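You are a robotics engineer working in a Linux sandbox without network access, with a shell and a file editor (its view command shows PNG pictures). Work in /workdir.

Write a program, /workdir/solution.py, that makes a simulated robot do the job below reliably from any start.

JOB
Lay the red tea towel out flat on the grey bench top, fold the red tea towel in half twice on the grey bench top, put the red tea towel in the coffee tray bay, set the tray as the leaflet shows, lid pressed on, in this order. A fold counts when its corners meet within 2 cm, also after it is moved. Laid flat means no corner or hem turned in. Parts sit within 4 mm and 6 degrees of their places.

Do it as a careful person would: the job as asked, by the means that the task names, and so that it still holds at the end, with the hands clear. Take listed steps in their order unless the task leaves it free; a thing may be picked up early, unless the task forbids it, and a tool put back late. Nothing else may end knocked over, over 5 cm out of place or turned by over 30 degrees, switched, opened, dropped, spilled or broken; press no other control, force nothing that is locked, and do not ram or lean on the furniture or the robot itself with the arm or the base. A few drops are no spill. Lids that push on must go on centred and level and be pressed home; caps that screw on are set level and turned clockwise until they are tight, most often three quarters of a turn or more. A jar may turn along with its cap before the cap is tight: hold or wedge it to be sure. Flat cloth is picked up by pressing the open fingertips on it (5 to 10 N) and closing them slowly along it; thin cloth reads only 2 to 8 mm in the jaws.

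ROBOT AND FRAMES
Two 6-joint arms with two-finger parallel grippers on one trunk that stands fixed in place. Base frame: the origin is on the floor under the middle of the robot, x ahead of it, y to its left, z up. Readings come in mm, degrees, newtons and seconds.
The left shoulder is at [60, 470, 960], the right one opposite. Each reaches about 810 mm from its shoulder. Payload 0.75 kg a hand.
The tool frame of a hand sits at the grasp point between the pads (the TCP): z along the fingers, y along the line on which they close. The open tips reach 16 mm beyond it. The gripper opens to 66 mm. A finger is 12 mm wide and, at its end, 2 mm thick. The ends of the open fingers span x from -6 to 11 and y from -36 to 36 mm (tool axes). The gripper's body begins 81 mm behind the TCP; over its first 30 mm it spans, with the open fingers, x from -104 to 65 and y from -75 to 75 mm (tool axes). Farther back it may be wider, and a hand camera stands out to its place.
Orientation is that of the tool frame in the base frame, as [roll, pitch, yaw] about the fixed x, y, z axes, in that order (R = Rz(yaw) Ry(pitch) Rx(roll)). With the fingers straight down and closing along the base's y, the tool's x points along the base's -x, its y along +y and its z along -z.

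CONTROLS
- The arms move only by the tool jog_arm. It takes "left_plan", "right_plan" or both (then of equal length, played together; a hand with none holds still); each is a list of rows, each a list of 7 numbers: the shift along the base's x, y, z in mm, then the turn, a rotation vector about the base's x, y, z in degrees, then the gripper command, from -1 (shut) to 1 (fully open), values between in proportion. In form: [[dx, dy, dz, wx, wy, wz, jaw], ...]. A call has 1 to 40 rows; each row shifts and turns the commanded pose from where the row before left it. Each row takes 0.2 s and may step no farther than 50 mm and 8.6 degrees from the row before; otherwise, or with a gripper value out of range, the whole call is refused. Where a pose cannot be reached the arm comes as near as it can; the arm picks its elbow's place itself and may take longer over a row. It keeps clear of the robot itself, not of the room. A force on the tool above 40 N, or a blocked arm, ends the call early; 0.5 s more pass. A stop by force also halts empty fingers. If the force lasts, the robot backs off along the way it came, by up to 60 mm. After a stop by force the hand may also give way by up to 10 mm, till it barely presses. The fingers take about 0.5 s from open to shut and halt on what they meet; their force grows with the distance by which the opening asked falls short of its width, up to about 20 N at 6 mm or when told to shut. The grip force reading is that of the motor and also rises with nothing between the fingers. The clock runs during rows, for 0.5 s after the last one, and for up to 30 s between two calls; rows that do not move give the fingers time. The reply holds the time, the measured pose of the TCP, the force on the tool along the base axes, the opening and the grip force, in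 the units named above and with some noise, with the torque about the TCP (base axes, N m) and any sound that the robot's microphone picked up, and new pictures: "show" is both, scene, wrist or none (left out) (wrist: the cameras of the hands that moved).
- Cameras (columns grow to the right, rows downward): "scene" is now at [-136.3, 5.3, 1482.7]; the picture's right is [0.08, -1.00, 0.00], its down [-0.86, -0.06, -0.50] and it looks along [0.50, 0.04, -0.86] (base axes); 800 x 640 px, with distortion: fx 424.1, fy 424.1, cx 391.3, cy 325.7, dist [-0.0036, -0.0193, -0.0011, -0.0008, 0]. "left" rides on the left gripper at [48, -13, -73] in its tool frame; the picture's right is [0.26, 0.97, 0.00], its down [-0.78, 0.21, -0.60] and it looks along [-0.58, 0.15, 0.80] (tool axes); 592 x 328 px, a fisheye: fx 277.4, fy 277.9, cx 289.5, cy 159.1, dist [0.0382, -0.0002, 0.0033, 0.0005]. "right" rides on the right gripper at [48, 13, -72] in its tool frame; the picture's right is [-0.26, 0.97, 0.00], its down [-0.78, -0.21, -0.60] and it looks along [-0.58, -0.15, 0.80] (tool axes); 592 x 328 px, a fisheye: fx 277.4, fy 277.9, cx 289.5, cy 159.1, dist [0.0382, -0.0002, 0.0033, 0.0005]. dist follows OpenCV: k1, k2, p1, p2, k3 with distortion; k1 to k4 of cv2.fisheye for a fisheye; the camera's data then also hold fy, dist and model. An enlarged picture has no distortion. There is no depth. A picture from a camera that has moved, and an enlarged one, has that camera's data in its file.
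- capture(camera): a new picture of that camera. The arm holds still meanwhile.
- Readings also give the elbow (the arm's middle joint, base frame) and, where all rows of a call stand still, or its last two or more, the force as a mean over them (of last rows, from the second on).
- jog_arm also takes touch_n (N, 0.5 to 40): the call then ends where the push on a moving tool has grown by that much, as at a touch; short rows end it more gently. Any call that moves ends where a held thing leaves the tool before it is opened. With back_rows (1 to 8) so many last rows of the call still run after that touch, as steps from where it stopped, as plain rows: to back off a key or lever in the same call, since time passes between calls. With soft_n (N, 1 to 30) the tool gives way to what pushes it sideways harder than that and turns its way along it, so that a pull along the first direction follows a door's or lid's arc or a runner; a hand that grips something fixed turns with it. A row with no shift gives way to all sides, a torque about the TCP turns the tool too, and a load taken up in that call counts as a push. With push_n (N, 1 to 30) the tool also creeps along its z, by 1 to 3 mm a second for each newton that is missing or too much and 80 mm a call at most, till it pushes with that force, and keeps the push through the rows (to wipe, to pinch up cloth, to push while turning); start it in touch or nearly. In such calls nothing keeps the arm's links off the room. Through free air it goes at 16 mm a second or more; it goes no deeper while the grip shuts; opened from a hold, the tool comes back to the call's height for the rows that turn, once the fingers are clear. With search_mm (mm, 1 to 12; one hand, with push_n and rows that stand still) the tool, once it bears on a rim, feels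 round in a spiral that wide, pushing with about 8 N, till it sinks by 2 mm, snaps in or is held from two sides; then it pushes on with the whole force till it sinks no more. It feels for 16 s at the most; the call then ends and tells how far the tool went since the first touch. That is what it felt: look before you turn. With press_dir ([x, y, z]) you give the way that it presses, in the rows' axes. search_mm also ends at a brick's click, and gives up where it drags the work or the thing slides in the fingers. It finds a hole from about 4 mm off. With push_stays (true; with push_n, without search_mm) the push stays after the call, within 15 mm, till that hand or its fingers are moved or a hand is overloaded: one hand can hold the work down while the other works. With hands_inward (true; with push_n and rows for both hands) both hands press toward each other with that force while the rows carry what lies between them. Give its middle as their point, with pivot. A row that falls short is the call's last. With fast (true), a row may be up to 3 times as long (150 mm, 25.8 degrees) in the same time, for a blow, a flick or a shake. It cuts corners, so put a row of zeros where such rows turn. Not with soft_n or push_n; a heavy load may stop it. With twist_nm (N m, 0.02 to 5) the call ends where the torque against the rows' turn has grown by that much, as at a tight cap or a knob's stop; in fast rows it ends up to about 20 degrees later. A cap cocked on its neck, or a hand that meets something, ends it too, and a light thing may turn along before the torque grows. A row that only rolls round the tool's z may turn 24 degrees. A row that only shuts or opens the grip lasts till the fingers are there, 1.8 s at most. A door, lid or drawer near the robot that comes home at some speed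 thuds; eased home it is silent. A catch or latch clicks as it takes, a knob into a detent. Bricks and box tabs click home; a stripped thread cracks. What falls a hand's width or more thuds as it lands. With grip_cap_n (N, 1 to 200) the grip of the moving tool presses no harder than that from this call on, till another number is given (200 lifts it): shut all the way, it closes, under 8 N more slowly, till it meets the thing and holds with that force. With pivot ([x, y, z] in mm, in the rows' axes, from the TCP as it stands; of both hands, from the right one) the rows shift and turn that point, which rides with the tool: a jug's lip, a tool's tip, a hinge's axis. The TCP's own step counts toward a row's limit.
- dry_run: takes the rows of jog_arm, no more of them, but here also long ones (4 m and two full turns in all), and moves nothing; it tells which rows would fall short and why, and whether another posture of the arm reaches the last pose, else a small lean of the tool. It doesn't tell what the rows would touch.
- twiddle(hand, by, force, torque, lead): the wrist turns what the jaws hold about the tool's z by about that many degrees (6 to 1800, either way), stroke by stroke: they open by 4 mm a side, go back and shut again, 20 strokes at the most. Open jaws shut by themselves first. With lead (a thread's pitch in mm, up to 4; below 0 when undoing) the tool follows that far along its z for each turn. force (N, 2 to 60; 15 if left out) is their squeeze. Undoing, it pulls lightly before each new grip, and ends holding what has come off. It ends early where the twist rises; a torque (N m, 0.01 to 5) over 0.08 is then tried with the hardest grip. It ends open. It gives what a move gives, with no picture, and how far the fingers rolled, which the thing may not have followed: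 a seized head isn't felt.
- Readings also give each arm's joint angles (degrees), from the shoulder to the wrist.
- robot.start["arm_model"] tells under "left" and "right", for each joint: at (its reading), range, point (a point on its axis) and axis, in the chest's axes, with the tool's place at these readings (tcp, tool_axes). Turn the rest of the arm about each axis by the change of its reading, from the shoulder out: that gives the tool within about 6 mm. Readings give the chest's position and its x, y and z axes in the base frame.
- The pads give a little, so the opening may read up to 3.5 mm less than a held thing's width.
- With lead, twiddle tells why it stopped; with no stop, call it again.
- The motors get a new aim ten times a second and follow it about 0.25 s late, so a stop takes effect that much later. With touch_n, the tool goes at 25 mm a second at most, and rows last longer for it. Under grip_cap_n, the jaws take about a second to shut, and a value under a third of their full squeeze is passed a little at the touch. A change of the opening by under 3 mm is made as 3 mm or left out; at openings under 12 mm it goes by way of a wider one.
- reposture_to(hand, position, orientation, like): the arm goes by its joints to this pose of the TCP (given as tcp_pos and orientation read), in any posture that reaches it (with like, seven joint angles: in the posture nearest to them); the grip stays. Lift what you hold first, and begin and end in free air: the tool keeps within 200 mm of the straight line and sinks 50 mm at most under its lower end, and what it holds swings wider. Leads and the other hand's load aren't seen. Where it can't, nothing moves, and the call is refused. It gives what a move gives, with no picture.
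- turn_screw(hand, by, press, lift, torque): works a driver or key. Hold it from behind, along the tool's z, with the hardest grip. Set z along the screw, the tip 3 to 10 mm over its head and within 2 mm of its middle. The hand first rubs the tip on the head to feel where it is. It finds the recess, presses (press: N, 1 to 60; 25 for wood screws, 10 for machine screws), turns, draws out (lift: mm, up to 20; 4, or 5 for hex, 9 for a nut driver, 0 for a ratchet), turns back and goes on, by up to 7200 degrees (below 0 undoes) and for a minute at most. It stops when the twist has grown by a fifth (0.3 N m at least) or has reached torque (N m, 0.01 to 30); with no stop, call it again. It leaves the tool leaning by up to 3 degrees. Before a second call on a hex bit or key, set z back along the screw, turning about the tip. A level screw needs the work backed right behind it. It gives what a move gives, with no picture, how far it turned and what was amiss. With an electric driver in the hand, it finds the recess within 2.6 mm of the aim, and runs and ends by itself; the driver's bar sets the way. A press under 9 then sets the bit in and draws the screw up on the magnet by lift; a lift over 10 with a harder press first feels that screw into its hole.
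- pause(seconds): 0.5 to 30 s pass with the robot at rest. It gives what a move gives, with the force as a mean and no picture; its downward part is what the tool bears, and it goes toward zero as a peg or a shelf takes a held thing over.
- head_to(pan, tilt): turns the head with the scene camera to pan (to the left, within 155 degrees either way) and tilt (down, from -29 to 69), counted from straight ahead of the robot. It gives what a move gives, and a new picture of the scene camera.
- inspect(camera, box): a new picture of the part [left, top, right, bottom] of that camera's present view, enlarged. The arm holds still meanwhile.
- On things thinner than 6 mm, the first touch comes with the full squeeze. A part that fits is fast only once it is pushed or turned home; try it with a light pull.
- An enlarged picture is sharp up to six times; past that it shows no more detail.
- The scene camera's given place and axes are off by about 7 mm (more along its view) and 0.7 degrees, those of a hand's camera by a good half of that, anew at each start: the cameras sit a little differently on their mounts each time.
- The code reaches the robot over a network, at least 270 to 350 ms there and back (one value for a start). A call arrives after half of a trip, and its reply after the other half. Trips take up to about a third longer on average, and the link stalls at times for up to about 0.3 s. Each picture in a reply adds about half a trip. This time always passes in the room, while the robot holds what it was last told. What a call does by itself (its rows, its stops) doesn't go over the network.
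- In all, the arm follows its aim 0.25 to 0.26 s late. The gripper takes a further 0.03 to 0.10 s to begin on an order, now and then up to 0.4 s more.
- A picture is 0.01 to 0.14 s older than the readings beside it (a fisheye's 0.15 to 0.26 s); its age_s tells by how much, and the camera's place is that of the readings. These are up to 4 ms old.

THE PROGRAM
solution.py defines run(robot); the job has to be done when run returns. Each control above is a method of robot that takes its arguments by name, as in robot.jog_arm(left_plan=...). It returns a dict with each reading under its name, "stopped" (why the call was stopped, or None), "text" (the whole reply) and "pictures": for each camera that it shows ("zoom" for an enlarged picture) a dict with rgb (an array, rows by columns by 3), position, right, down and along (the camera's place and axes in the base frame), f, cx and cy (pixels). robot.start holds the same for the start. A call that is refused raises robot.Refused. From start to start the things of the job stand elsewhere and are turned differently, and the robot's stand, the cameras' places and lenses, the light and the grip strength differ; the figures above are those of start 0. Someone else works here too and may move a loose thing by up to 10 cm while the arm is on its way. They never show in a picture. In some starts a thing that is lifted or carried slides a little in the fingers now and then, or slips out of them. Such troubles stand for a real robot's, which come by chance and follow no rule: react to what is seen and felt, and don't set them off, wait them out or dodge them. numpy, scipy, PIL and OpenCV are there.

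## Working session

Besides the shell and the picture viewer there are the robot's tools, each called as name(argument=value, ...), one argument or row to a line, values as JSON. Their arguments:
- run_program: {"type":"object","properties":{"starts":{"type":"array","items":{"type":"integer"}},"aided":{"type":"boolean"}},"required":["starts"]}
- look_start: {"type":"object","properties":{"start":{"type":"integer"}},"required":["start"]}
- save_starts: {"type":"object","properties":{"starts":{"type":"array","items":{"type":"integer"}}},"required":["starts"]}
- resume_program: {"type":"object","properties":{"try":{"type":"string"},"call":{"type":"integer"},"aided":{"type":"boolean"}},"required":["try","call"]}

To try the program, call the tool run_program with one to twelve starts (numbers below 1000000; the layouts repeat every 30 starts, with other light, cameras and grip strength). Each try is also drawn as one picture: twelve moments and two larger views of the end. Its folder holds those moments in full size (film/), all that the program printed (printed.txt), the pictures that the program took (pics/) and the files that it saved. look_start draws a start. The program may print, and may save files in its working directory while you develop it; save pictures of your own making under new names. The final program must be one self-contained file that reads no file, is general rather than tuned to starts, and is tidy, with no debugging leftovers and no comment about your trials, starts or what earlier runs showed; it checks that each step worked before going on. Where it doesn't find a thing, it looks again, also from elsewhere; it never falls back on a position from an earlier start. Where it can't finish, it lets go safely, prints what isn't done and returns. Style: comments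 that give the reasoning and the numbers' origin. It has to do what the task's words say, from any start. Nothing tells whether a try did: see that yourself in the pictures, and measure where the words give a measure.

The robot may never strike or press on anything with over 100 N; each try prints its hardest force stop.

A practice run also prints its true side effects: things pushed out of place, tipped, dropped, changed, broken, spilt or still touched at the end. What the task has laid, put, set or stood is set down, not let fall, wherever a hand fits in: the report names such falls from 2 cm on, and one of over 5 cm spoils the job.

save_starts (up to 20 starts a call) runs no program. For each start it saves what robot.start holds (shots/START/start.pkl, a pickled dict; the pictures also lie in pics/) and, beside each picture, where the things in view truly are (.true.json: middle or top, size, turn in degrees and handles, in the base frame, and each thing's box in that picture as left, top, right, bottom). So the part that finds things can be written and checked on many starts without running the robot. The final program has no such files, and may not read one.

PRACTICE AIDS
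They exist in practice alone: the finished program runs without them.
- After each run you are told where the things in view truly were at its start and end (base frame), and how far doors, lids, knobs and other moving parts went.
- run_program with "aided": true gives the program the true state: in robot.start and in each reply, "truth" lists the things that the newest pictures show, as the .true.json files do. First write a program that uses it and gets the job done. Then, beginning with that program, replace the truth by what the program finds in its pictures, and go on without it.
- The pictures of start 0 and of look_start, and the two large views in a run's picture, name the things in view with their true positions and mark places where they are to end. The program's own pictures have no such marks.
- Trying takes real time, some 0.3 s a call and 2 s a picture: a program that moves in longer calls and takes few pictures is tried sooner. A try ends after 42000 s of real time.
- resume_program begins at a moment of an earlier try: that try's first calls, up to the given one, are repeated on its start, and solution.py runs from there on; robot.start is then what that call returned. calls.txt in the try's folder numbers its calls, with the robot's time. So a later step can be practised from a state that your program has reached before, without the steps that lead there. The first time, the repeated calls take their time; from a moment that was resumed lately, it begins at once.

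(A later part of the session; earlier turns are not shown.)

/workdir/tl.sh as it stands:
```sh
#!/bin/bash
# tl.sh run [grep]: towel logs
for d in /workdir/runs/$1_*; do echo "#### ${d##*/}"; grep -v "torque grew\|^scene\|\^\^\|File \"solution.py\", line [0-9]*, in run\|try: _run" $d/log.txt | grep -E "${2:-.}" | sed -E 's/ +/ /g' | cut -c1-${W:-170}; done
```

```bash
cd /workdir; ./tl.sh 162; ./tl.sh 161
```

```text
#### 162_start32
 piece [378.7 -26.5] 34 396 x 149 fill 0.946
 place [350. 0. 40.] 34
 piece [497.5 129.9] 41 403 x 148 fill 0.984
13 SLEWED t=510 692,196,1 397,-69,1 393,-66,3 689,191,2 top 12 open 0.52 GAP 5.0 6.0
 l shift [ -3.3 -16.1] [-4.1 1.7] level 1.9 z 747
24 CLOSE
 HOLD l d27 w 2.7 f 7
27 HELD K
 scoop shift [-21.6 -4.2] [-2.6 3. ] floor 736
36 under t=558 688,196,1 389,-62,1 387,-62,3 685,191,2 top 39 open 0.50 GAP 3.0 6.0
 in jaws 23 15 moved [-2. 6.]
38 slid t=562 688,196,1 395,-61,13 393,-61,15 685,191,2 top 39 open 0.50 GAP 3.0 6.0
39 HELD 2
 span 96
 HOLD r d21 w 2.3 f 32 (-2 0 35) (-1 3 37)
 end 0.61 [456.7 29.9] 46 guess off [ 8.7 26.3]
 aim [ -0.4 -14.9] [-16.7 -17.3]
 lean [-20.2 -19.5] [18.1 26.2]
 aim [-0.7 -0.7] [4.9 0.8]
 lean [-20.1 -19.7] [ 9.6 26. ]
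55 | l s49 z54 B201 | r s49 z54 B204
55 UV (0 0 1) (-88 4 83) (-85 5 85) (-6 -1 2) top 87 MAX 120
 aim [ 0.7 -0.7] [0.7 2.1]
 lean [-20.1 -19. ] [12.3 26.1]
60 | l s24 z22 B200 | r s25 z24 B198
60 UV (0 0 1) (-62 4 53) (-60 3 55) (-6 -1 2) top 56 MAX 81
 piece [390.2 -44.7] 46 199 x 157 fill 0.962
67 FOLD2 UV (0 0 1) (-16 2 7) (-6 3 4) (-4 -1 2) top 18 MAX 17
 piece [453. 142.8] -44 199 x 155 fill 0.967
77 SHOVED UV (0 0 1) (-16 2 7) (-6 3 4) (-4 -1 2) top 18 MAX 17
 sight 0.47 [-1.6 11.2 0.9] [-0.4 1.5 -1.3]
79 BAY [395.4 535.8 745.5]
 l shift [ -5.2 -18.5] [ 0.8 -3.5] level 5.1 z 743
89 CLOSE
 HOLD l d34 w 3.5 f 32
92 HELD 3
93 held t=680 465,11,1 454,24,7 464,16,4 461,13,2 top 45 open 0.23 GAP 5.0 5.0 18.0
95 wall t=685 433,183,1 429,201,6 436,191,4 430,186,2 top 86 open 0.22 GAP 4.0 8.0 19.0
97 rings t=689 442,334,16 439,354,22 446,344,20 441,338,18 top 87 open 0.22 GAP 5.0 8.0 21.0
99 in t=695 463,453,7 444,463,14 457,464,10 460,455,9 top 56 open 0.23 GAP 4.0 10.0 23.0
99 IN
105 BAYED t=705 463,453,7 445,462,14 457,464,10 460,455,9 top 35 open 0.25 GAP 4.0 10.0 21.0 bay [-123. -83.] [82. 76.]
105 BAY UV (0 0 7) (-18 9 14) (-6 11 10) (-3 2 9) top 35 MAX 21
#### 161_start32
 piece [378.7 -26.5] 34 396 x 149 fill 0.946
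 place [350. 0. 40.] 34
 piece [496. 130.1] 42 403 x 149 fill 0.981
13 SLEWED t=510 690,199,1 398,-69,1 393,-66,3 687,194,2 top 12 open 0.52 GAP 6.0 6.0
 l shift [ -3.1 -16.1] [-3.4 2.3] level 2.1 z 747
24 CLOSE
 HOLD l d27 w 2.3 f 14
27 HELD K
 scoop shift [-23.6 -3.5] [-2.6 4.4] floor 736
36 under t=557 683,199,1 381,-59,1 381,-62,7 680,193,2 top 39 open 0.49 GAP 7.0 7.0
 in jaws 21 17 moved [-2. 4.]
38 slid t=562 683,199,1 385,-57,17 387,-61,20 680,193,2 top 40 open 0.49 GAP 5.0 7.0
39 HELD 2
 span 91
 HOLD r d21 w 2.3 f 32 (6 1 33) (2 3 38)
 end 0.53 [466.8 65.2] 46 guess off [20. 19.6]
 aim [ 0.3 -12.7] [-20.7 -21.8]
 lean [-20.1 -19.5] [27.2 26.9]
49 | l s79 z61 B204 | r s79 z61 B212 T [355. 228. 228. 349.] [ 1. 88. 91. 2.]
51 | l s74 z61 B203 | r s78 z63 B213 T [355. 230. 230. 349.] [ 1. 91. 93. 2.]
53 | l s68 z61 B201 | r s70 z68 B210 T [355. 236. 237. 349.] [ 1. 95. 97. 2.]
55 | r s63 z68 B208 T [355. 242. 243. 349.] [ 1. 95. 97. 2.]
57 | r s57 z68 B205 T [355. 248. 249. 349.] [ 1. 95. 97. 2.]
59 | r s51 z67 B203 T [355. 255. 256. 349.] [ 1. 94. 95. 2.]
61 | r s44 z67 B200 T [355. 261. 262. 349.] [ 1. 94. 96. 2.]
 aim [ 0.7 -0.7] [7.6 5.2]
 aim [-0.7 -0.7] [0.7 0.7]
 lean [-20.4 -19.8] [17.5 26.9]
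69 low t=605 515,0,1 476,-21,55 480,-23,57 512,-5,2 top 59 open 0.25 GAP 5.0 6.0 70.0
ahead 46.5 [404. 67.8 765.5] [471.4 -7.3 765.3]
 piece [410.3 2.9] 45 206 x 157 fill 0.928
76 FOLD2 UV (0 0 1) (10 13 7) (20 3 1) (-5 -1 2) top 26 MAX 25
```

```bash
cd /workdir && cat dev/fit.py dev/things.py; cat dev/e.py
```

```text
# ---------------------------------------------------------------------------
# Fitting outlines of known shapes to pictures
# ---------------------------------------------------------------------------

RANDOM = np.random.default_rng(0)


class Edges:
    """The thin colour edges of a picture, sorted into eight directions."""

    def __init__(self, view):
        self.view = view
        image = cv2.GaussianBlur(np.log(view.rgb.astype(np.float32) + 25), (0, 0), 1.1)
        gx, gy = (cv2.Sobel(image, cv2.CV_32F, dx, 1 - dx) / 8 for dx in (1, 0))
        even, odd = (gx * gx - gy * gy).sum(2), 2 * (gx * gy).sum(2)
        strength, normal = (even * even + odd * odd) ** 0.25, np.arctan2(odd, even) / 2
        v, u = np.indices(strength.shape, np.float32)
        beside = [cv2.remap(strength, u + s * np.cos(normal), v + s * np.sin(normal), cv2.INTER_LINEAR) for s in (1, -1)]
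        grain = 2 * np.percentile(strength, 40) + 0.002
        weight = (strength >= np.maximum(*beside)) * np.clip((strength - grain) / (strength + 0.015), 0, 1)
        self.layers = [weight * np.clip(1.7 - abs((normal * 8 / np.pi - k) % 8 - 4), 0, 1) for k in range(8)]
        self.blurred = {}

    def support(self, chains, blur, hidden=False):
        """For each set of curves, how well its points lie on edges that run their way, 0 to 1."""
        if blur not in self.blurred:
            self.blurred[blur] = np.vstack([np.minimum(cv2.GaussianBlur(layer.astype(np.float32), (0, 0), blur) * 2.5 * blur, 1)
                                            for layer in self.layers])
        rows, columns = self.view.rgb.shape[:2]
        uv = self.view.pixel(chains).astype(np.float32)
        way = np.gradient(uv, axis=-2)
        layer = np.round(np.arctan2(way[..., 1], way[..., 0]) * 8 / np.pi) % 8
        inside = (uv > 2).all(-1) & (uv < (columns - 3, rows - 3)).all(-1) & np.logical_not(hidden)
        u, v = (a.reshape(len(a), -1) for a in (uv[..., 0], uv[..., 1] + rows * layer))
        found = cv2.remap(self.blurred[blur], u, v, cv2.INTER_LINEAR)
        return np.where(inside.reshape(found.shape), found, 0.15).mean(1)


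def refine(score, guess, spread, blur=4):
    """The parameters that score best near a guess, and their score.

    Each round draws new ones along the steps that paid in the last, on ever less blurred edges."""
    guess, spread = np.asarray(guess, float), np.asarray(spread, float)
    mean, scatter = np.zeros(len(guess)), np.eye(len(guess))
    rounds = [b for b in (8, 4, 2, 2, 1, 1) if b <= blur for _ in range(len(guess))]
    for i, blur in enumerate(rounds):
        draws = RANDOM.multivariate_normal(mean, scatter, 120 if i else 1000)
        merit = score(guess + draws * spread, blur) - 0.003 * (draws * draws).sum(1)
        steps = draws[np.argsort(-merit)[:15]] - mean
        mean, scatter = mean + steps.mean(0), 0.8 * steps.T @ steps / len(steps) + 0.25 * scatter
    found = guess + mean * spread
    return found, float(score(found[None], 1)[0])


def axis_of(tilt):
    """The direction that leans from the upright by the given degrees toward x and y."""
    angle = np.radians(np.linalg.norm(tilt, axis=-1, keepdims=True)) + 1e-9
    return np.concatenate([np.radians(tilt) * np.sin(angle) / angle, np.cos(angle)], -1)


def tilt_of(axis):
    return unit(axis[:2]) * np.degrees(np.arccos(np.clip(axis[2], -1, 1)))


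class Shape:
    """A turned thing, described by (radius, depth below its top) in mm.

    From the side, `circles` show whole, `skirts` by their near half and `sides`, stretches of the profile,
    where the line of sight grazes them. From close above, the circles and the `deep` ones are all that shows."""

    def __init__(self, height, circles, skirts, sides, deep=()):
        self.height, self.circles, self.skirts, self.sides, self.deep = height, circles, skirts, sides, list(deep)
        self.radius = max(r for r, _ in circles + self.deep)

    def outline(self, poses, eye):
        """Its curves as seen from `eye`, for poses (top x, y, z, tilt toward x, y)."""
        top, axis = poses[:, :3], axis_of(poses[:, 3:])
        above = ((eye - top) * axis).sum(1, keepdims=True)
        facing = eye - top - above * axis
        aside = np.linalg.norm(facing, axis=1, keepdims=True) + 1e-6
        facing = facing / aside
        t = np.linspace(0.05, 0.95, 10)
        if eye[2] < 1200:
            curves = [(r, depth, 2 * np.pi * (t + k) / 3) for r, depth in self.circles + self.deep for k in range(3)]
        else:
            curves = [(r, depth, np.pi * (t + k)) for r, depth in self.circles for k in range(2)]
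            curves += [(r, depth, (2 * t - 1) * np.arccos(np.minimum(r / aside, 0.9))) for r, depth in self.skirts]
            for (r0, d0), (r1, d1) in self.sides:
                r, depth = r0 + t * (r1 - r0), d0 + t * (d1 - d0)
                grazing = np.arccos(np.clip((r - (r1 - r0) / (d1 - d0) * (above + depth)) / aside, -1, 1))
                curves += [(r, depth, grazing), (r, depth, -grazing)]
        local = np.stack([np.stack(np.broadcast_arrays(r * np.cos(a), r * np.sin(a), 0 * aside - depth), -1)
                          for r, depth, a in curves], 1)
        return top[:, None, None] + local @ np.stack([facing, np.cross(axis, facing), axis], 1)[:, None]

    def score(self, edges):
        eye, (outer, _), (inner, _) = edges.view.position, *self.circles

        def merit(poses, blur):
            """Deeper curves get no credit where they pass behind the rim, whose strong edges would draw them."""
            curves, top, axis = self.outline(poses, eye), poses[:, None, None, :3], axis_of(poses[:, None, None, 3:])
            depth, above = ((top - curves) * axis).sum(-1), ((eye - top) * axis).sum(-1)
            crossing = np.linalg.norm(eye + (curves - eye) * (above / (above + depth))[..., None] - top, axis=-1)
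            return edges.support(curves, blur, (depth > 5) & (inner - 1.2 < crossing) & (crossing < outer + 1.2))
        return merit


# Profiles measured in enlarged pictures.
CUP = Shape(58, [(26.9, 0.5), (23.9, 0.4)], [(23.7, 57.5)], [((26.9, 1), (23.6, 55))], [(20.7, 54)])
POT = Shape(62, [(25.3, 0.4), (22.5, 0.4)], [(23.9, 61)], [((25.3, 1), (24.3, 59))], [(21.3, 58)])
FLASK = Shape(75, [(18.6, 0.5), (15.7, 0.3)], [(23.1, 73.8)], [((16.6, 16), (24.3, 39)), ((24.3, 39), (23.6, 72))],
              [(20.5, 71), (24.3, 39)])
LID = Shape(29, [(8.8, 0.3), (26, 16)], [(26.3, 21.2), (9.1, 15), (23.3, 27.8)], [((9.1, 2), (9.1, 15))])


def line(a, b, pieces=1):
    """A straight edge as curves of ten points each."""
    return np.linspace(a, b, 10 * pieces + 2)[1:-1].reshape(pieces, 10, -1)


def box(x0, y0, x1, y1, z, pieces=2):
    corners = vec((x0, y0, z), (x1, y0, z), (x1, y1, z), (x0, y1, z))
    return np.concatenate([line(a, b, pieces) for a, b in zip(corners, np.roll(corners, 1, 0))])


def circle(centre, radius):
    a = np.radians(np.arange(0, 360, 18)).reshape(2, 10)
    return centre + radius * np.stack([np.cos(a), np.sin(a), 0 * a], -1)


def placed(points, poses):
    """Points of a thing that stands on the bench, for poses (x, y, heading)."""
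    poses = np.asarray(poses, float)
    x, y, a = (poses[..., k].reshape(poses.shape[:-1] + (1,) * (np.ndim(points) - 1)) for k in range(3))
    c, s, (px, py, pz) = np.cos(np.radians(a)), np.sin(np.radians(a)), np.moveaxis(np.asarray(points, float), -1, 0)
    return np.stack([x + c * px - s * py, y + s * px + c * py, pz + 0 * x], -1)


def peaks(score, poses, apart, count, blur):
    """The best of many poses, no two of them nearer than `apart`."""
    merit = np.concatenate([score(part, blur) for part in np.array_split(poses, len(poses) // 3000 + 1)])
    found = []
    while len(found) < count and merit.max() > 0:
        found.append(poses[np.argmax(merit)])
        merit[np.hypot(*(poses - found[-1])[:, :2].T) < apart] = 0
    return found


def lattice(*ranges):
    return np.stack(np.meshgrid(*ranges), -1).reshape(-1, len(ranges)).astype(float)
# ---------------------------------------------------------------------------
# Finding the tray, the leaflet and the crockery
# ---------------------------------------------------------------------------

BENCH = 740.0
PLATFORM = 200, 835     # the front edge and the top of what the robot stands on
# The tray in its own axes (x across it, y toward the bay), measured in enlarged pictures.
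TRAY_HALF, TRAY_FLOOR, TRAY_RIM, RING_TOP = vec(128, 185), 745.5, 770.0, 756.0
RINGS = vec(*[(x, y, TRAY_FLOOR) for x in (77.4, 0, -77.4) for y in (-56, -134)])
BAY = vec(0, 84, TRAY_FLOOR)
TRAY_WALLS = np.concatenate([box(-128, -185, 128, 185, TRAY_RIM, 3), box(-123, -180, 123, 180, TRAY_RIM, 3),
                             *[line((-120, y, 766), (120, y, 766), 2) for y in (-12, -18)]])
TRAY_FOOT = np.concatenate([box(-123, -180, 123, 180, TRAY_FLOOR, 3),
                            *[line((-120, y, TRAY_FLOOR), (120, y, TRAY_FLOOR), 2) for y in (-12, -18)]])
RING_EDGES = np.array([np.concatenate([circle(at_height(ring, RING_TOP), r) for r in (25.3, 30.6)]) for ring in RINGS])
TRAY_EDGES = np.concatenate([TRAY_WALLS, *RING_EDGES])
# The leaflet is 420 by 300 mm and leans back by 29 degrees. Its plan of the tray is drawn at 0.245 of life size.
LEAFLET_SLOPE = axis_of(vec(28.8, 0))
SHAPES = {"blue cup": CUP, "white cup": CUP, "sugar pot": POT, "milk flask": FLASK, "lid": LID}
FOR_RINGS = ["sugar pot", "milk flask", "blue cup", "blue cup", "white cup", "white cup"]


def standing(edges, curves):
    return lambda poses, blur: edges.support(placed(curves, poses), blur)


def search(edges, curves, poses, spread):
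    """The best pose of a standing thing, and its score."""
    starts = peaks(standing(edges, curves[::2]), poses, 20, 4, 4)
    return max((refine(standing(edges, curves), start, spread) for start in starts), key=lambda r: r[1])


def on_leaflet(points):
    return BENCH * UP + points[..., :1] * LEAFLET_SLOPE + points[..., 1:2] * vec(0, 1, 0)


def on_plan(points):
    return on_leaflet(vec(66, -151.5, 0) + 0.245 * points)


LEAFLET_EDGES = np.concatenate([on_leaflet(box(0, -209, 301, 209, 0, 4)), on_leaflet(box(7, -200, 271, 200, 0, 2)),
                                on_plan(box(-128, -185, 128, 185, 0, 2))])


def colours(view, points):
    """The picture's colours at some points, as fractions of the grey of bench and paper."""
    image = cv2.GaussianBlur(view.rgb.astype(np.float32), (0, 0), 2) + 1
    pixels = image[::4, ::4].reshape(-1, 3)
    paleness = pixels.min(1)
    grey = np.median(pixels[paleness > np.percentile(paleness, 75)], 0)
    u, v = np.moveaxis(np.clip(view.pixel(points), 0, vec(*image.shape[1::-1]) - 1).astype(int), -1, 0)
    return image[v, u] / grey


def looks_like(kind, view, tops):
    """Whether the colour just inside a vessel's mouth, or on the lid's knob, suits a kind of thing."""
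    aside = {CUP: 18, POT: 18, FLASK: 9, LID: 4}[SHAPES[kind]] * unit(np.cross(UP, np.reshape(tops, (-1, 3)).mean(0) - view.position))
    seen = colours(view, np.stack([tops + aside, tops - aside]))
    r, g, b = np.moveaxis(seen.min(0) if kind == "milk flask" else seen.mean(0), -1, 0)
    if np.ndim(r)==0: _col.append(vec(r,g,b))
    plain = (b < 1.5 * r) & (r < 1.35 * b)
    return {"blue cup": b >= 1.5 * r, "white cup": plain & (g > 0.42), "sugar pot": plain & (g <= 0.42),
            "milk flask": (b < 0.5 * g) & (r < 1.45 * g), "lid": (r > 1.25 * b) & (b > 0.45 * g)}[kind]
_col=[]

def read_leaflet(view, leaflet):
    """What the plan shows in each ring. Taking the best match for all six at once allows for one being hidden."""
    plan = np.concatenate([on_plan(box(-128, -185, 128, 185, 0, 2)), *[on_plan(circle(ring, 23)) for ring in RINGS]])
    pose = refine(standing(Edges(view), plan), leaflet, [3, 3, 0.3])[0]
    seen = np.log(colours(view, placed(on_plan(RINGS), pose)))
    printed = {"sugar pot": (0.57, 0.43, 0.29), "milk flask": (0.59, 0.48, 0.24),
               "blue cup": (0.22, 0.27, 0.42), "white cup": (0.72, 0.7, 0.65)}
    cost = np.array([[min(np.linalg.norm(c - np.log(printed[kind])), 0.8) for c in seen] for kind in FOR_RINGS])
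    kinds, rings = linear_sum_assignment(cost)
    L('   plan cost',cost[kinds,rings]*10)
    return [FOR_RINGS[k] for k in np.argsort(rings)], int((cost[kinds, rings] > 0.45).sum())


class Item:
    """A piece of crockery: the middle of its top and the direction of its axis."""

    def __init__(self, kind, pose, score=0.0):
        self.kind, self.shape, self.pose, self.score = kind, SHAPES[kind], np.asarray(pose, float), score
        self.top, self.axis = self.pose[:3], axis_of(self.pose[3:])
        self.foot = self.top - self.shape.height * self.axis
        self.tilt = float(np.linalg.norm(self.pose[3:]))

    def fitted(self, edges, spread, tries=2):
        return Item(self.kind, *max((refine(self.shape.score(edges), self.pose, spread) for _ in range(tries)),
                                    key=lambda r: r[1]))

    def moved(self, top, axis):
        return Item(self.kind, [*top, *tilt_of(axis)], self.score)


def survey(view, middle, half, kinds):
    """The pieces of crockery that stand or lean within a rectangle on the bench."""
    edges = Edges(view)
    spots = lattice(*[np.arange(m - h, m + h, 4) for m, h in zip(middle, half)])
    tilts = [vec(0, 0)] + [18 * toward(a)[:2] for a in range(0, 360, 45)]
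    found = []
    for kind in kinds:
        shape = SHAPES[kind]
        tops = np.column_stack([spots, np.full(len(spots), TRAY_FLOOR + shape.height)])
        tops = tops[looks_like(kind, view, tops)]
        if len(tops):
            poses = np.vstack([np.column_stack([tops, np.tile(tilt, (len(tops), 1))]) for tilt in tilts])
            found += [Item(kind, pose).fitted(edges, [3, 3, 3, 6, 6], 1) for pose in peaks(shape.score(edges), poses, 12, 6, 2)]
    items = []
    for item in sorted(found, key=lambda item: -item.score):
        taken = [other for other in items if other.kind == item.kind]
        if (item.score > 0.28 and item.tilt < 30 and len(taken) < max(1, FOR_RINGS.count(item.kind))
                and all(dist(item.top, other.top) > 25 for other in items) and looks_like(item.kind, view, item.top)):
            items.append(item); item.col=_col[-1]
    return items
def run(robot):
    b=Bot(robot); E=Edges(b.scene)
    b.move({a:travel(a,vec(300,700*a.side,1040),down(a.bearing(vec(300,700*a.side,0))+180)) for a in (b.left,b.right)},step=45); b.call('head_to',pan=-5,tilt=50); E=Edges(b.scene)
    q,m=search(E,TRAY_EDGES,lattice(range(330,560,8),range(-250,150,8),(-8,-4,0,4,8)),[5,5,2])
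    lf,m2=search(E,LEAFLET_EDGES,lattice(q[0]+np.arange(130,330,8),q[1]+np.arange(-220,60,8),range(-12,13,3)),[5,5,2]); L('tray',q,m,'leaflet',lf,m2)
    set_tray(b,q,lf)
```

```bash
cd /workdir && cat dev/crock.py
```

```text
# ---------------------------------------------------------------------------
# Setting the tray
# ---------------------------------------------------------------------------

# How far below its top the fingertips reach on each shape, its width there, and the opening that clears it.
GRIPS = {CUP: (25, 53, 66), POT: (25, 50, 66), FLASK: (23, 38, 60), LID: (12, 18, 40)}


def hand_balls(width):
    """Balls (x, y, z, radius) in tool axes that cover the fingers, the body, the camera and its housing."""
    fingers = [(4, side * (width / 2 + out), z, r) for side in (-1, 1)
               for out, z, r in ((1, 12, 4), (3, -4, 7), (7, -25, 11), (14, -50, 16))]
    return vec(*fingers, (0, 50, -100, 26), (0, -50, -100, 26), (52, 13, -78, 18), (-85, 0, -115, 32), (-45, 0, -110, 28))


def clearance(arm, p, R, width, items, leaflet):
    """The least gap between the hand and the crockery, the leaflet, or the robot's own platform and turntable."""
    balls = hand_balls(width)
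    centres = p + balls[:, :3] @ R.T
    sheet = (centres - at_height(leaflet, BENCH)) @ about_z(leaflet[2])
    gaps = [np.maximum(centres[:, 0] - PLATFORM[0], centres[:, 2] - PLATFORM[1]),
            np.hypot(*(centres - arm.shoulder)[:, :2].T) - 125,
            np.maximum(sheet @ np.cross(LEAFLET_SLOPE, vec(0, 1, 0)), abs(sheet[:, 1]) - 210)]
    for item in items:
        above = (centres - item.top) @ item.axis
        aside = np.linalg.norm(np.cross(centres - item.top, item.axis), axis=1) - item.shape.radius
        gaps.append(np.where(above > 0, np.hypot(above, aside.clip(0)), aside))
    return float((np.min(gaps, 0) - balls[:, 3]).min())


def grip_pose(item, side, lean):
    """The fingers on either side of a thing's top, leaning toward the camera's side so that it looks straight in."""
    R = turn(np.cross(UP, item.axis), item.tilt) @ leaning(down(side), toward(side), lean)
    half = GRIPS[item.shape][0] / 2
    return item.top - half * item.axis - R @ (TIPS - vec(0, 0, half)), R


def plan_grip(arm, item, goal, others, leaflet):
    """One lean for both taking and setting down, and the camera's side for each, leaving the most room."""
    def choices(thing, lean, width):
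        for off in (-100, -80, -60, -40, -20, 20, 40, 60, 80, 100):
            side = arm.bearing(thing.top) + off
            p, R = grip_pose(thing, side, lean)
            if all(arm.reaches(p + shift, R) for shift in (25 * toward(side - off), 70 * UP)):
                yield min(clearance(arm, p, R, width, others, leaflet), 9) - 0.01 * abs(off), side, off
    _, width, opening = GRIPS[item.shape]
    plans = [(take + put - 0.05 * abs(lean - 20) - (a * b < 0), lean, first, second)
             for lean in range(0, 41, 5) for puts in [list(choices(goal, lean, width + 9))]
             for take, first, a in choices(item, lean, opening) for put, second, b in puts]
    L('   plan',np.array(max(plans)) if plans else None)
    return max(plans)[1:] if plans else None


def take(bot, arm, item, side, lean):
    """Grip a piece of crockery. Returns it in tool axes, or None if it was not there or not caught."""
    _, width, opening = GRIPS[item.shape]
    p, R = grip_pose(item, side, lean)
    high = 65 * item.axis + 10 * toward(side)
    arm.move(*travel(arm, p + high, R, 900), width=FULL_WIDTH, step=45)
    arm.calibrate()
    edges = Edges(arm.look())
    poses = item.pose + lattice(range(-39, 40, 3), range(-39, 40, 3), (-10, 0, 10), [0], [0])
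    first = max((Item(item.kind, pose).fitted(edges, [2, 2, 4, 3, 3], 1) for pose in peaks(item.shape.score(edges), poses, 5, 4, 2)),
                key=lambda found: found.score)
    L('   first %.2f'%first.score,first.pose-item.pose,arm.camera_error); show(edges.view,first)
    if first.score < 0.25 or dist(first.top, item.top) > 35:
        return None
    # The hand's true lean is some degrees off its reading, so the thing seems to drift as the hand comes down.
    # Two looks measure that drift and tell where it will end.
    p, before = p + first.top - item.top, arm.p
    low = 27 if item.shape is LID else 33
    arm.settle(p + low * item.axis, R, within=2.5, step=12, width=opening)
    edges = Edges(arm.look())
    second = first.fitted(edges, [2.5, 2.5, 2.5, 3, 3], 3)
    L('   second %.2f'%second.score,second.pose-first.pose); show(edges.view,second)
    if second.score < 0.25:
        return None
    drift = np.clip(flat(second.top - first.top) / ((before - arm.p) @ item.axis), -0.1, 0.1)
    p = p + second.top - first.top + low * drift
    arm.settle(p + (low - 5) * item.axis, R, within=1.5, tries=2, step=8)
    if arm.go(p, R, step=6, touch_n=12)["stopped"] and arm.p[2] > p[2] + 6:
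        arm.go(arm.p + 50 * UP, step=12)
        return None
    L('   at grip',arm.p-p); arm.look()
    arm.grip(width + 4)
    arm.grip(0); st(arm,'gripped')
    if abs(arm.width - width) > 6:
        arm.grip(opening)
        arm.go(arm.p + 50 * UP, step=12)
        return None
    return [(item.top - grip_pose(item, side, lean)[0]) @ R, item.axis @ R]


class Sight:
    """Where a hand truly is among the things that the scene camera has mapped."""

    def __init__(self, arm):
        self.arm, self.offset, self.twist = arm, np.zeros(3), np.eye(3)
        self.sure = False

    p = property(lambda self: self.arm.p + self.offset)
    R = property(lambda self: self.twist @ self.arm.R)

    def _true(self, view):
        view = copy.copy(view)
        view.position, view.axes = self.p + self.twist @ (view.position - self.arm.p), self.twist @ view.axes
        return view

    def look(self, curves, centre):
        """Take a picture, match mapped curves to it, and return it with the camera's true pose."""
        taken = self.arm.look()
        edges = Edges(self._true(taken))
        doubt = vec(2, 2, 2, 0.6, 0.6, 0.6) if self.sure else vec(10, 10, 7, 2.5, 2.5, 2.5)

        def score(errors, blur):
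            spin = Rotation.from_rotvec(errors[:, 3:], degrees=True).as_matrix()
            moved = (curves - centre) @ spin.swapaxes(1, 2)[:, None] + centre + errors[:, None, None, :3]
            return edges.support(moved, blur) - 0.003 * ((errors / doubt) ** 2).sum(1)
        best = max((refine(score, np.zeros(6), doubt * reach, 8 * reach if not self.sure else 2) for reach in (0.25, 0.5, 1, 1, 1.5)[:2 if self.sure else 5]),
                   key=lambda r: r[1])
        for _ in range(5):
            best = max(best, refine(score, best[0], np.minimum(doubt, (2, 2, 5, 2, 2, 0.7)), 2), key=lambda r: r[1])
        error, merit = best
        back = Rotation.from_rotvec(-error[3:], degrees=True).as_matrix()
        self.offset, self.twist = centre + back @ (self.p - centre - error[:3]) - self.arm.p, back @ self.twist
        self.sure, edges.view = merit > 0.19, self._true(taken)
        L('   sight %.2f'%merit,self.offset,rotation_vector(self.twist))
        return edges

    def go(self, p, R, **how):
        self.arm.settle(p - self.offset, self.twist.T @ R, **how)


def lower(sight, foot, seat, entry):
    """Let a held piece down until it bears, and return how high its foot then is above the seat.

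    Shoulder and elbow stick whenever they reverse, so they only ever go on down; the wrist steers."""
    arm, idle = sight.arm, 0.0
    for _ in range(30):
        error = seat - sight.p - sight.R @ foot
        height, before = -error[2], arm.p[2]
        aside = 0.8 * flat(error) * (height > entry - 3)
        drop = 0 if height < entry + 7 and np.linalg.norm(aside) > 1 else 4
        lever = arm.R @ (foot + vec(0, 0, HAND))
        spin = np.cross(lever, aside) / (lever @ lever)
        arm.rows([[*(np.cross(spin, HAND * arm.R[:, 2]) - drop * UP), *np.degrees(spin), arm.jaw]] + still(arm, 1))
        sunk = before - arm.p[2]
        idle = 0 if sunk > 3 or height > entry + 5 else max(0, idle + drop - sunk)
        _t.append('%.0f:%.1f'%(height,np.linalg.norm(error[:2])))
        if idle > (5 if height < 3.5 else 9 if height > entry - 2 else 14) or arm.force[2] > 18:
            break
    arm.slack[1], arm.strain[1] = 1, np.degrees(idle / dist(arm.p, arm.shoulder))
    return (sight.p + sight.R @ foot - seat)[2]
_t=[]

def put(bot, sight, held, goal, side, lean, tray, others):
    """Carry the held piece over its place, line it up by both cameras, and lower it in. False if it was lost."""
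    arm, shape = sight.arm, goal.shape
    depth, width, opening = GRIPS[shape]
    p, R = grip_pose(goal, side, lean)
    over = p[2] + max([TRAY_RIM] + [other.top[2] for other in others]) + 16 - goal.foot[2]
    arm.move(*travel(arm, at_height(p, over), R, over), step=22, twist=6)
    inside = [other for other in others if min(dist(ring, other.foot) for ring in placed(RINGS, tray)) < 10]
    free = [edges for ring, edges in zip(RINGS, RING_EDGES) if all(dist(placed(ring, tray), other.foot) > 30 for other in inside)]
    curves = np.concatenate([placed(np.concatenate([TRAY_WALLS, TRAY_FOOT, *free]), tray)]
                            + [other.shape.outline(other.pose[None], sight.p + 80 * UP)[0] for other in inside])
    entry = 7 if shape is LID else RING_TOP - TRAY_FLOOR
    top, axis = held
    for attempt in range(7):
        if arm.width < width - 8:
            return False
        edges = sight.look(curves, goal.foot)
        item = goal.moved(sight.p + sight.R @ top, sight.R @ axis); g=item.pose
        item = max((item.fitted(edges, reach * vec(2.5, 2.5, 2.5, 3, 3)) for reach in (1, 2.5)), key=lambda one: one.score); show(edges.view,item,curves); h=item
        if attempt:
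            aside = item.fitted(Edges(bot.zoom(item.top - 20 * UP, 110)), [1.2, 1.2, 1.2, 2, 2], 3)
            item = Item(item.kind, (item.pose + aside.pose) / 2); L('   hand %.2f scene %.2f'%(h.score,aside.score),h.pose-g,aside.pose-h.pose); tr(bot,item,goal)
        top, axis = (item.top - sight.p) @ sight.R, item.axis @ sight.R
        R = turn(np.cross(item.axis, UP), item.tilt) @ sight.R
        p = goal.top - R @ top
        if not attempt:
            sight.go(at_height(p, sight.p[2]), R, tries=1, step=12)
        if not attempt or item.tilt > 1.5 or dist(item.foot, goal.foot) > 4:
            sight.go(p + (entry + 16) * UP, R, within=3, tries=2, step=12)
        if attempt:
            height = lower(sight, top - shape.height * axis, goal.foot + 2.2 * (attempt > 2) * toward(90 * attempt), entry)
            L(_n[0],'  down %.1f'%height,' '.join(_t)); _t.clear(); bot.call('capture',camera='scene'); tr(bot,goal.moved(sight.p + sight.R @ top, sight.R @ axis),goal)
            if height < (5.5 if shape is LID else 5):
                break
            arm.move((arm.p + 28 * UP, None), (arm.p + 18 * UP, None), step=8)
            sight.sure = attempt % 2 == 1 or shape is LID
    arm.grip(width + 10)
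    arm.go(arm.p + (30 if shape is LID else 60) * UP, step=12)
    return True


def press_lid(sight, goal):
    """Press the knob with the shut fingertips: 25 N seat any lid, and the joints' friction takes about 7 more."""
    arm, R = sight.arm, sight.R
    arm.grip(0)
    tip = min((vec(x, 0, TIP) for x in (0, 8)), key=lambda tip: (R @ tip)[2])
    sight.go(goal.top - R @ tip + 14 * UP, R, within=3, tries=2, step=8)
    h=lower(sight, tip, goal.top, 2); L('   touch %.1f'%h,' '.join(_t),arm.force); _t.clear()
    for _ in range(12):
        if not arm.load(-5 * UP + 0.8 * flat(goal.top - sight.p - sight.R @ tip)) or arm.force[2] > 33.5:
            break
    L('   press',sight.p+sight.R@tip-goal.top,arm.force); arm.bot.call('capture',camera='scene'); tr(arm.bot,goal,goal)
    arm.move((arm.p, None), (arm.p + 50 * UP, None), step=12)


def stand_clear(bot, arm):
    p = vec(300, 700 * arm.side, 1040)
    arm.move(*travel(arm, p, down(arm.bearing(p) + 90 * np.sign(wrap(heading(arm.R[:, 0]) - arm.bearing(arm.p)))), 930), step=48, twist=8.4)


def find_tray(bot, near):
    edges = Edges(bot.zoom(at_height(near, RING_TOP), 290))
    return search(edges, TRAY_EDGES, near + lattice(range(-112, 113, 7), range(-112, 113, 7), range(-12, 13, 3)), [4, 4, 1.5])


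def calibrate_scene(bot, tray):
    """Put the scene camera right along its view, where its error is largest, by the tray's known size."""
    edges = Edges(bot.zoom(at_height(tray, RING_TOP), 260))
    ray = unit(at_height(tray, RING_TOP) - edges.view.position)
    def score(poses, blur):
        return edges.support(placed(TRAY_EDGES, poses[:, :3]) - poses[:, 3, None, None, None] * ray, blur)
    pose, m = max((refine(score, [*tray, 0], [5, 5, 1, 12]) for _ in range(3)), key=lambda r: r[1])
    bot.scene_error[:3] += pose[3] * ray @ edges.view.axes; L('scene',pose,'%.2f'%m)
    return pose[:3]


def place_of(kind, ring, tray):
    """A piece as it is to stand in a ring; the lid's plug goes 7.8 mm into the pot."""
    height = SHAPES[kind].height + (POT.height - 7.8) * (kind == "lid")
    return Item(kind, [*placed(RINGS[ring] + height * UP, tray), 0, 0])


def sweep(arm, tray, kind):
    """Look for a piece from above with the hand's camera, for when others hide it from the head."""
    found = []
    for spot in tray[:2] + vec((-90, -290), (110, -290), (110, -420), (-90, -420), (0, -110)):
        side = arm.bearing(spot) + 60
        R = leaning(down(side), toward(side), 36)
        arm.move(*travel(arm, at_height(spot, 900) - 48 * R[:, 0] + 72 * R[:, 2], R, 900), width=FULL_WIDTH, step=45)
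        found += [item for item in survey(arm.look(), spot, (150, 150), [kind]) if item.score > 0.35]
    return found


def set_piece(bot, sight, goal, done, tray, leaflet, item, loose):
    """Move one piece to its place. Tells whether the hand got hold of it."""
    arm = sight.arm
    plan = plan_grip(arm, item, goal, loose + done, leaflet)
    held = plan and take(bot, arm, item, plan[1], plan[0])
    if held:
        if put(bot, sight, held, goal, plan[2], plan[0], tray, loose + done):
            if goal.shape is LID:
                press_lid(sight, goal)
        else: L('LOST'); bot.call('capture',camera='scene'); L([x for x in bot.now.get('truth',[]) if x['name'][:5] in ('espre','sugar','milk ')])
    stand_clear(bot, arm)
    return bool(held)


def seen_near(bot, guess):
    """The piece that the head sees close to where one is expected, or None."""
    edges = Edges(bot.zoom(guess.top - 20 * UP, 110))
    found = guess.fitted(edges, [3, 3, 1.5, 4, 4], 4); L('   seen %.2f'%found.score,found.pose-guess.pose); show(edges.view,found)
    return found if found.score > 0.3 and looks_like(guess.kind, edges.view, found.top) else None


def sits(item, goal):
    return item is not None and dist(item.top, goal.top) < 3.6 and item.tilt < 5


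def set_tray(bot, tray, leaflet):
    arm = bot.right
    stand_clear(bot, arm)
    bot.call("head_to", pan=-18, tilt=50)
    tray = calibrate_scene(bot, find_tray(bot, tray)[0])
    kinds, _ = read_leaflet(bot.zoom(placed(on_plan(BAY), leaflet), 130), leaflet)
    steps = [(kind, ring) for ring, kind in enumerate(kinds)]
    steps.insert(kinds.index("sugar pot") + 1, ("lid", kinds.index("sugar pot")))
    sight = Sight(arm)
    for count, (kind, ring) in enumerate(steps):
        item, vain = None, []
        for attempt in range(6):
            goal, done = place_of(kind, ring, tray), [place_of(*step, tray) for step in steps[:count]]
            middle = tray[:2] + (20, -250)
            items = survey(bot.zoom(at_height(middle, 780), 300), middle, (290, 250), SHAPES); L(_n[0],kind,'=====',tray,' '.join('%s%.2f'%(i.kind[:2],i.score) for i in items))
            items = [other for other in items if all(dist(other.top, set_.top) > 20 for set_ in done)]
            if item is None:
                fresh = lambda found: [one for one in found if one.kind == kind and all(dist(one.top, spot) > 20 for spot in vain)]
                item = min(fresh(items), key=lambda one: dist(one.top, goal.top) + 1000 * (one.score < 0.35), default=None)
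                if item is not None:
                    item = seen_near(bot, item) or item
                else:
                    item = max(fresh(one for one in sweep(arm, tray, kind) if all(dist(one.top, set_.top) > 35 for set_ in done)),
                               key=lambda one: one.score, default=None); L('   SWEEP',item and (item.score,item.pose))
            if item is None:
                vain = []
                stand_clear(bot, arm)
                continue
            sight.sure = kind == "lid" and attempt == 0
            if not set_piece(bot, sight, goal, done, tray, leaflet, item, [o for o in items if dist(o.top, item.top) > 25 and o.score > 0.35]):
                vain.append(item.top); L('   VAIN')
            tray = find_tray(bot, tray)[0]
            item = seen_near(bot, place_of(kind, ring, tray)); item and tr(bot,item,place_of(kind, ring, tray))
            if sits(item, place_of(kind, ring, tray)):
                break
        else:
            L('FAILED'); return
    L('ALL DONE')
```

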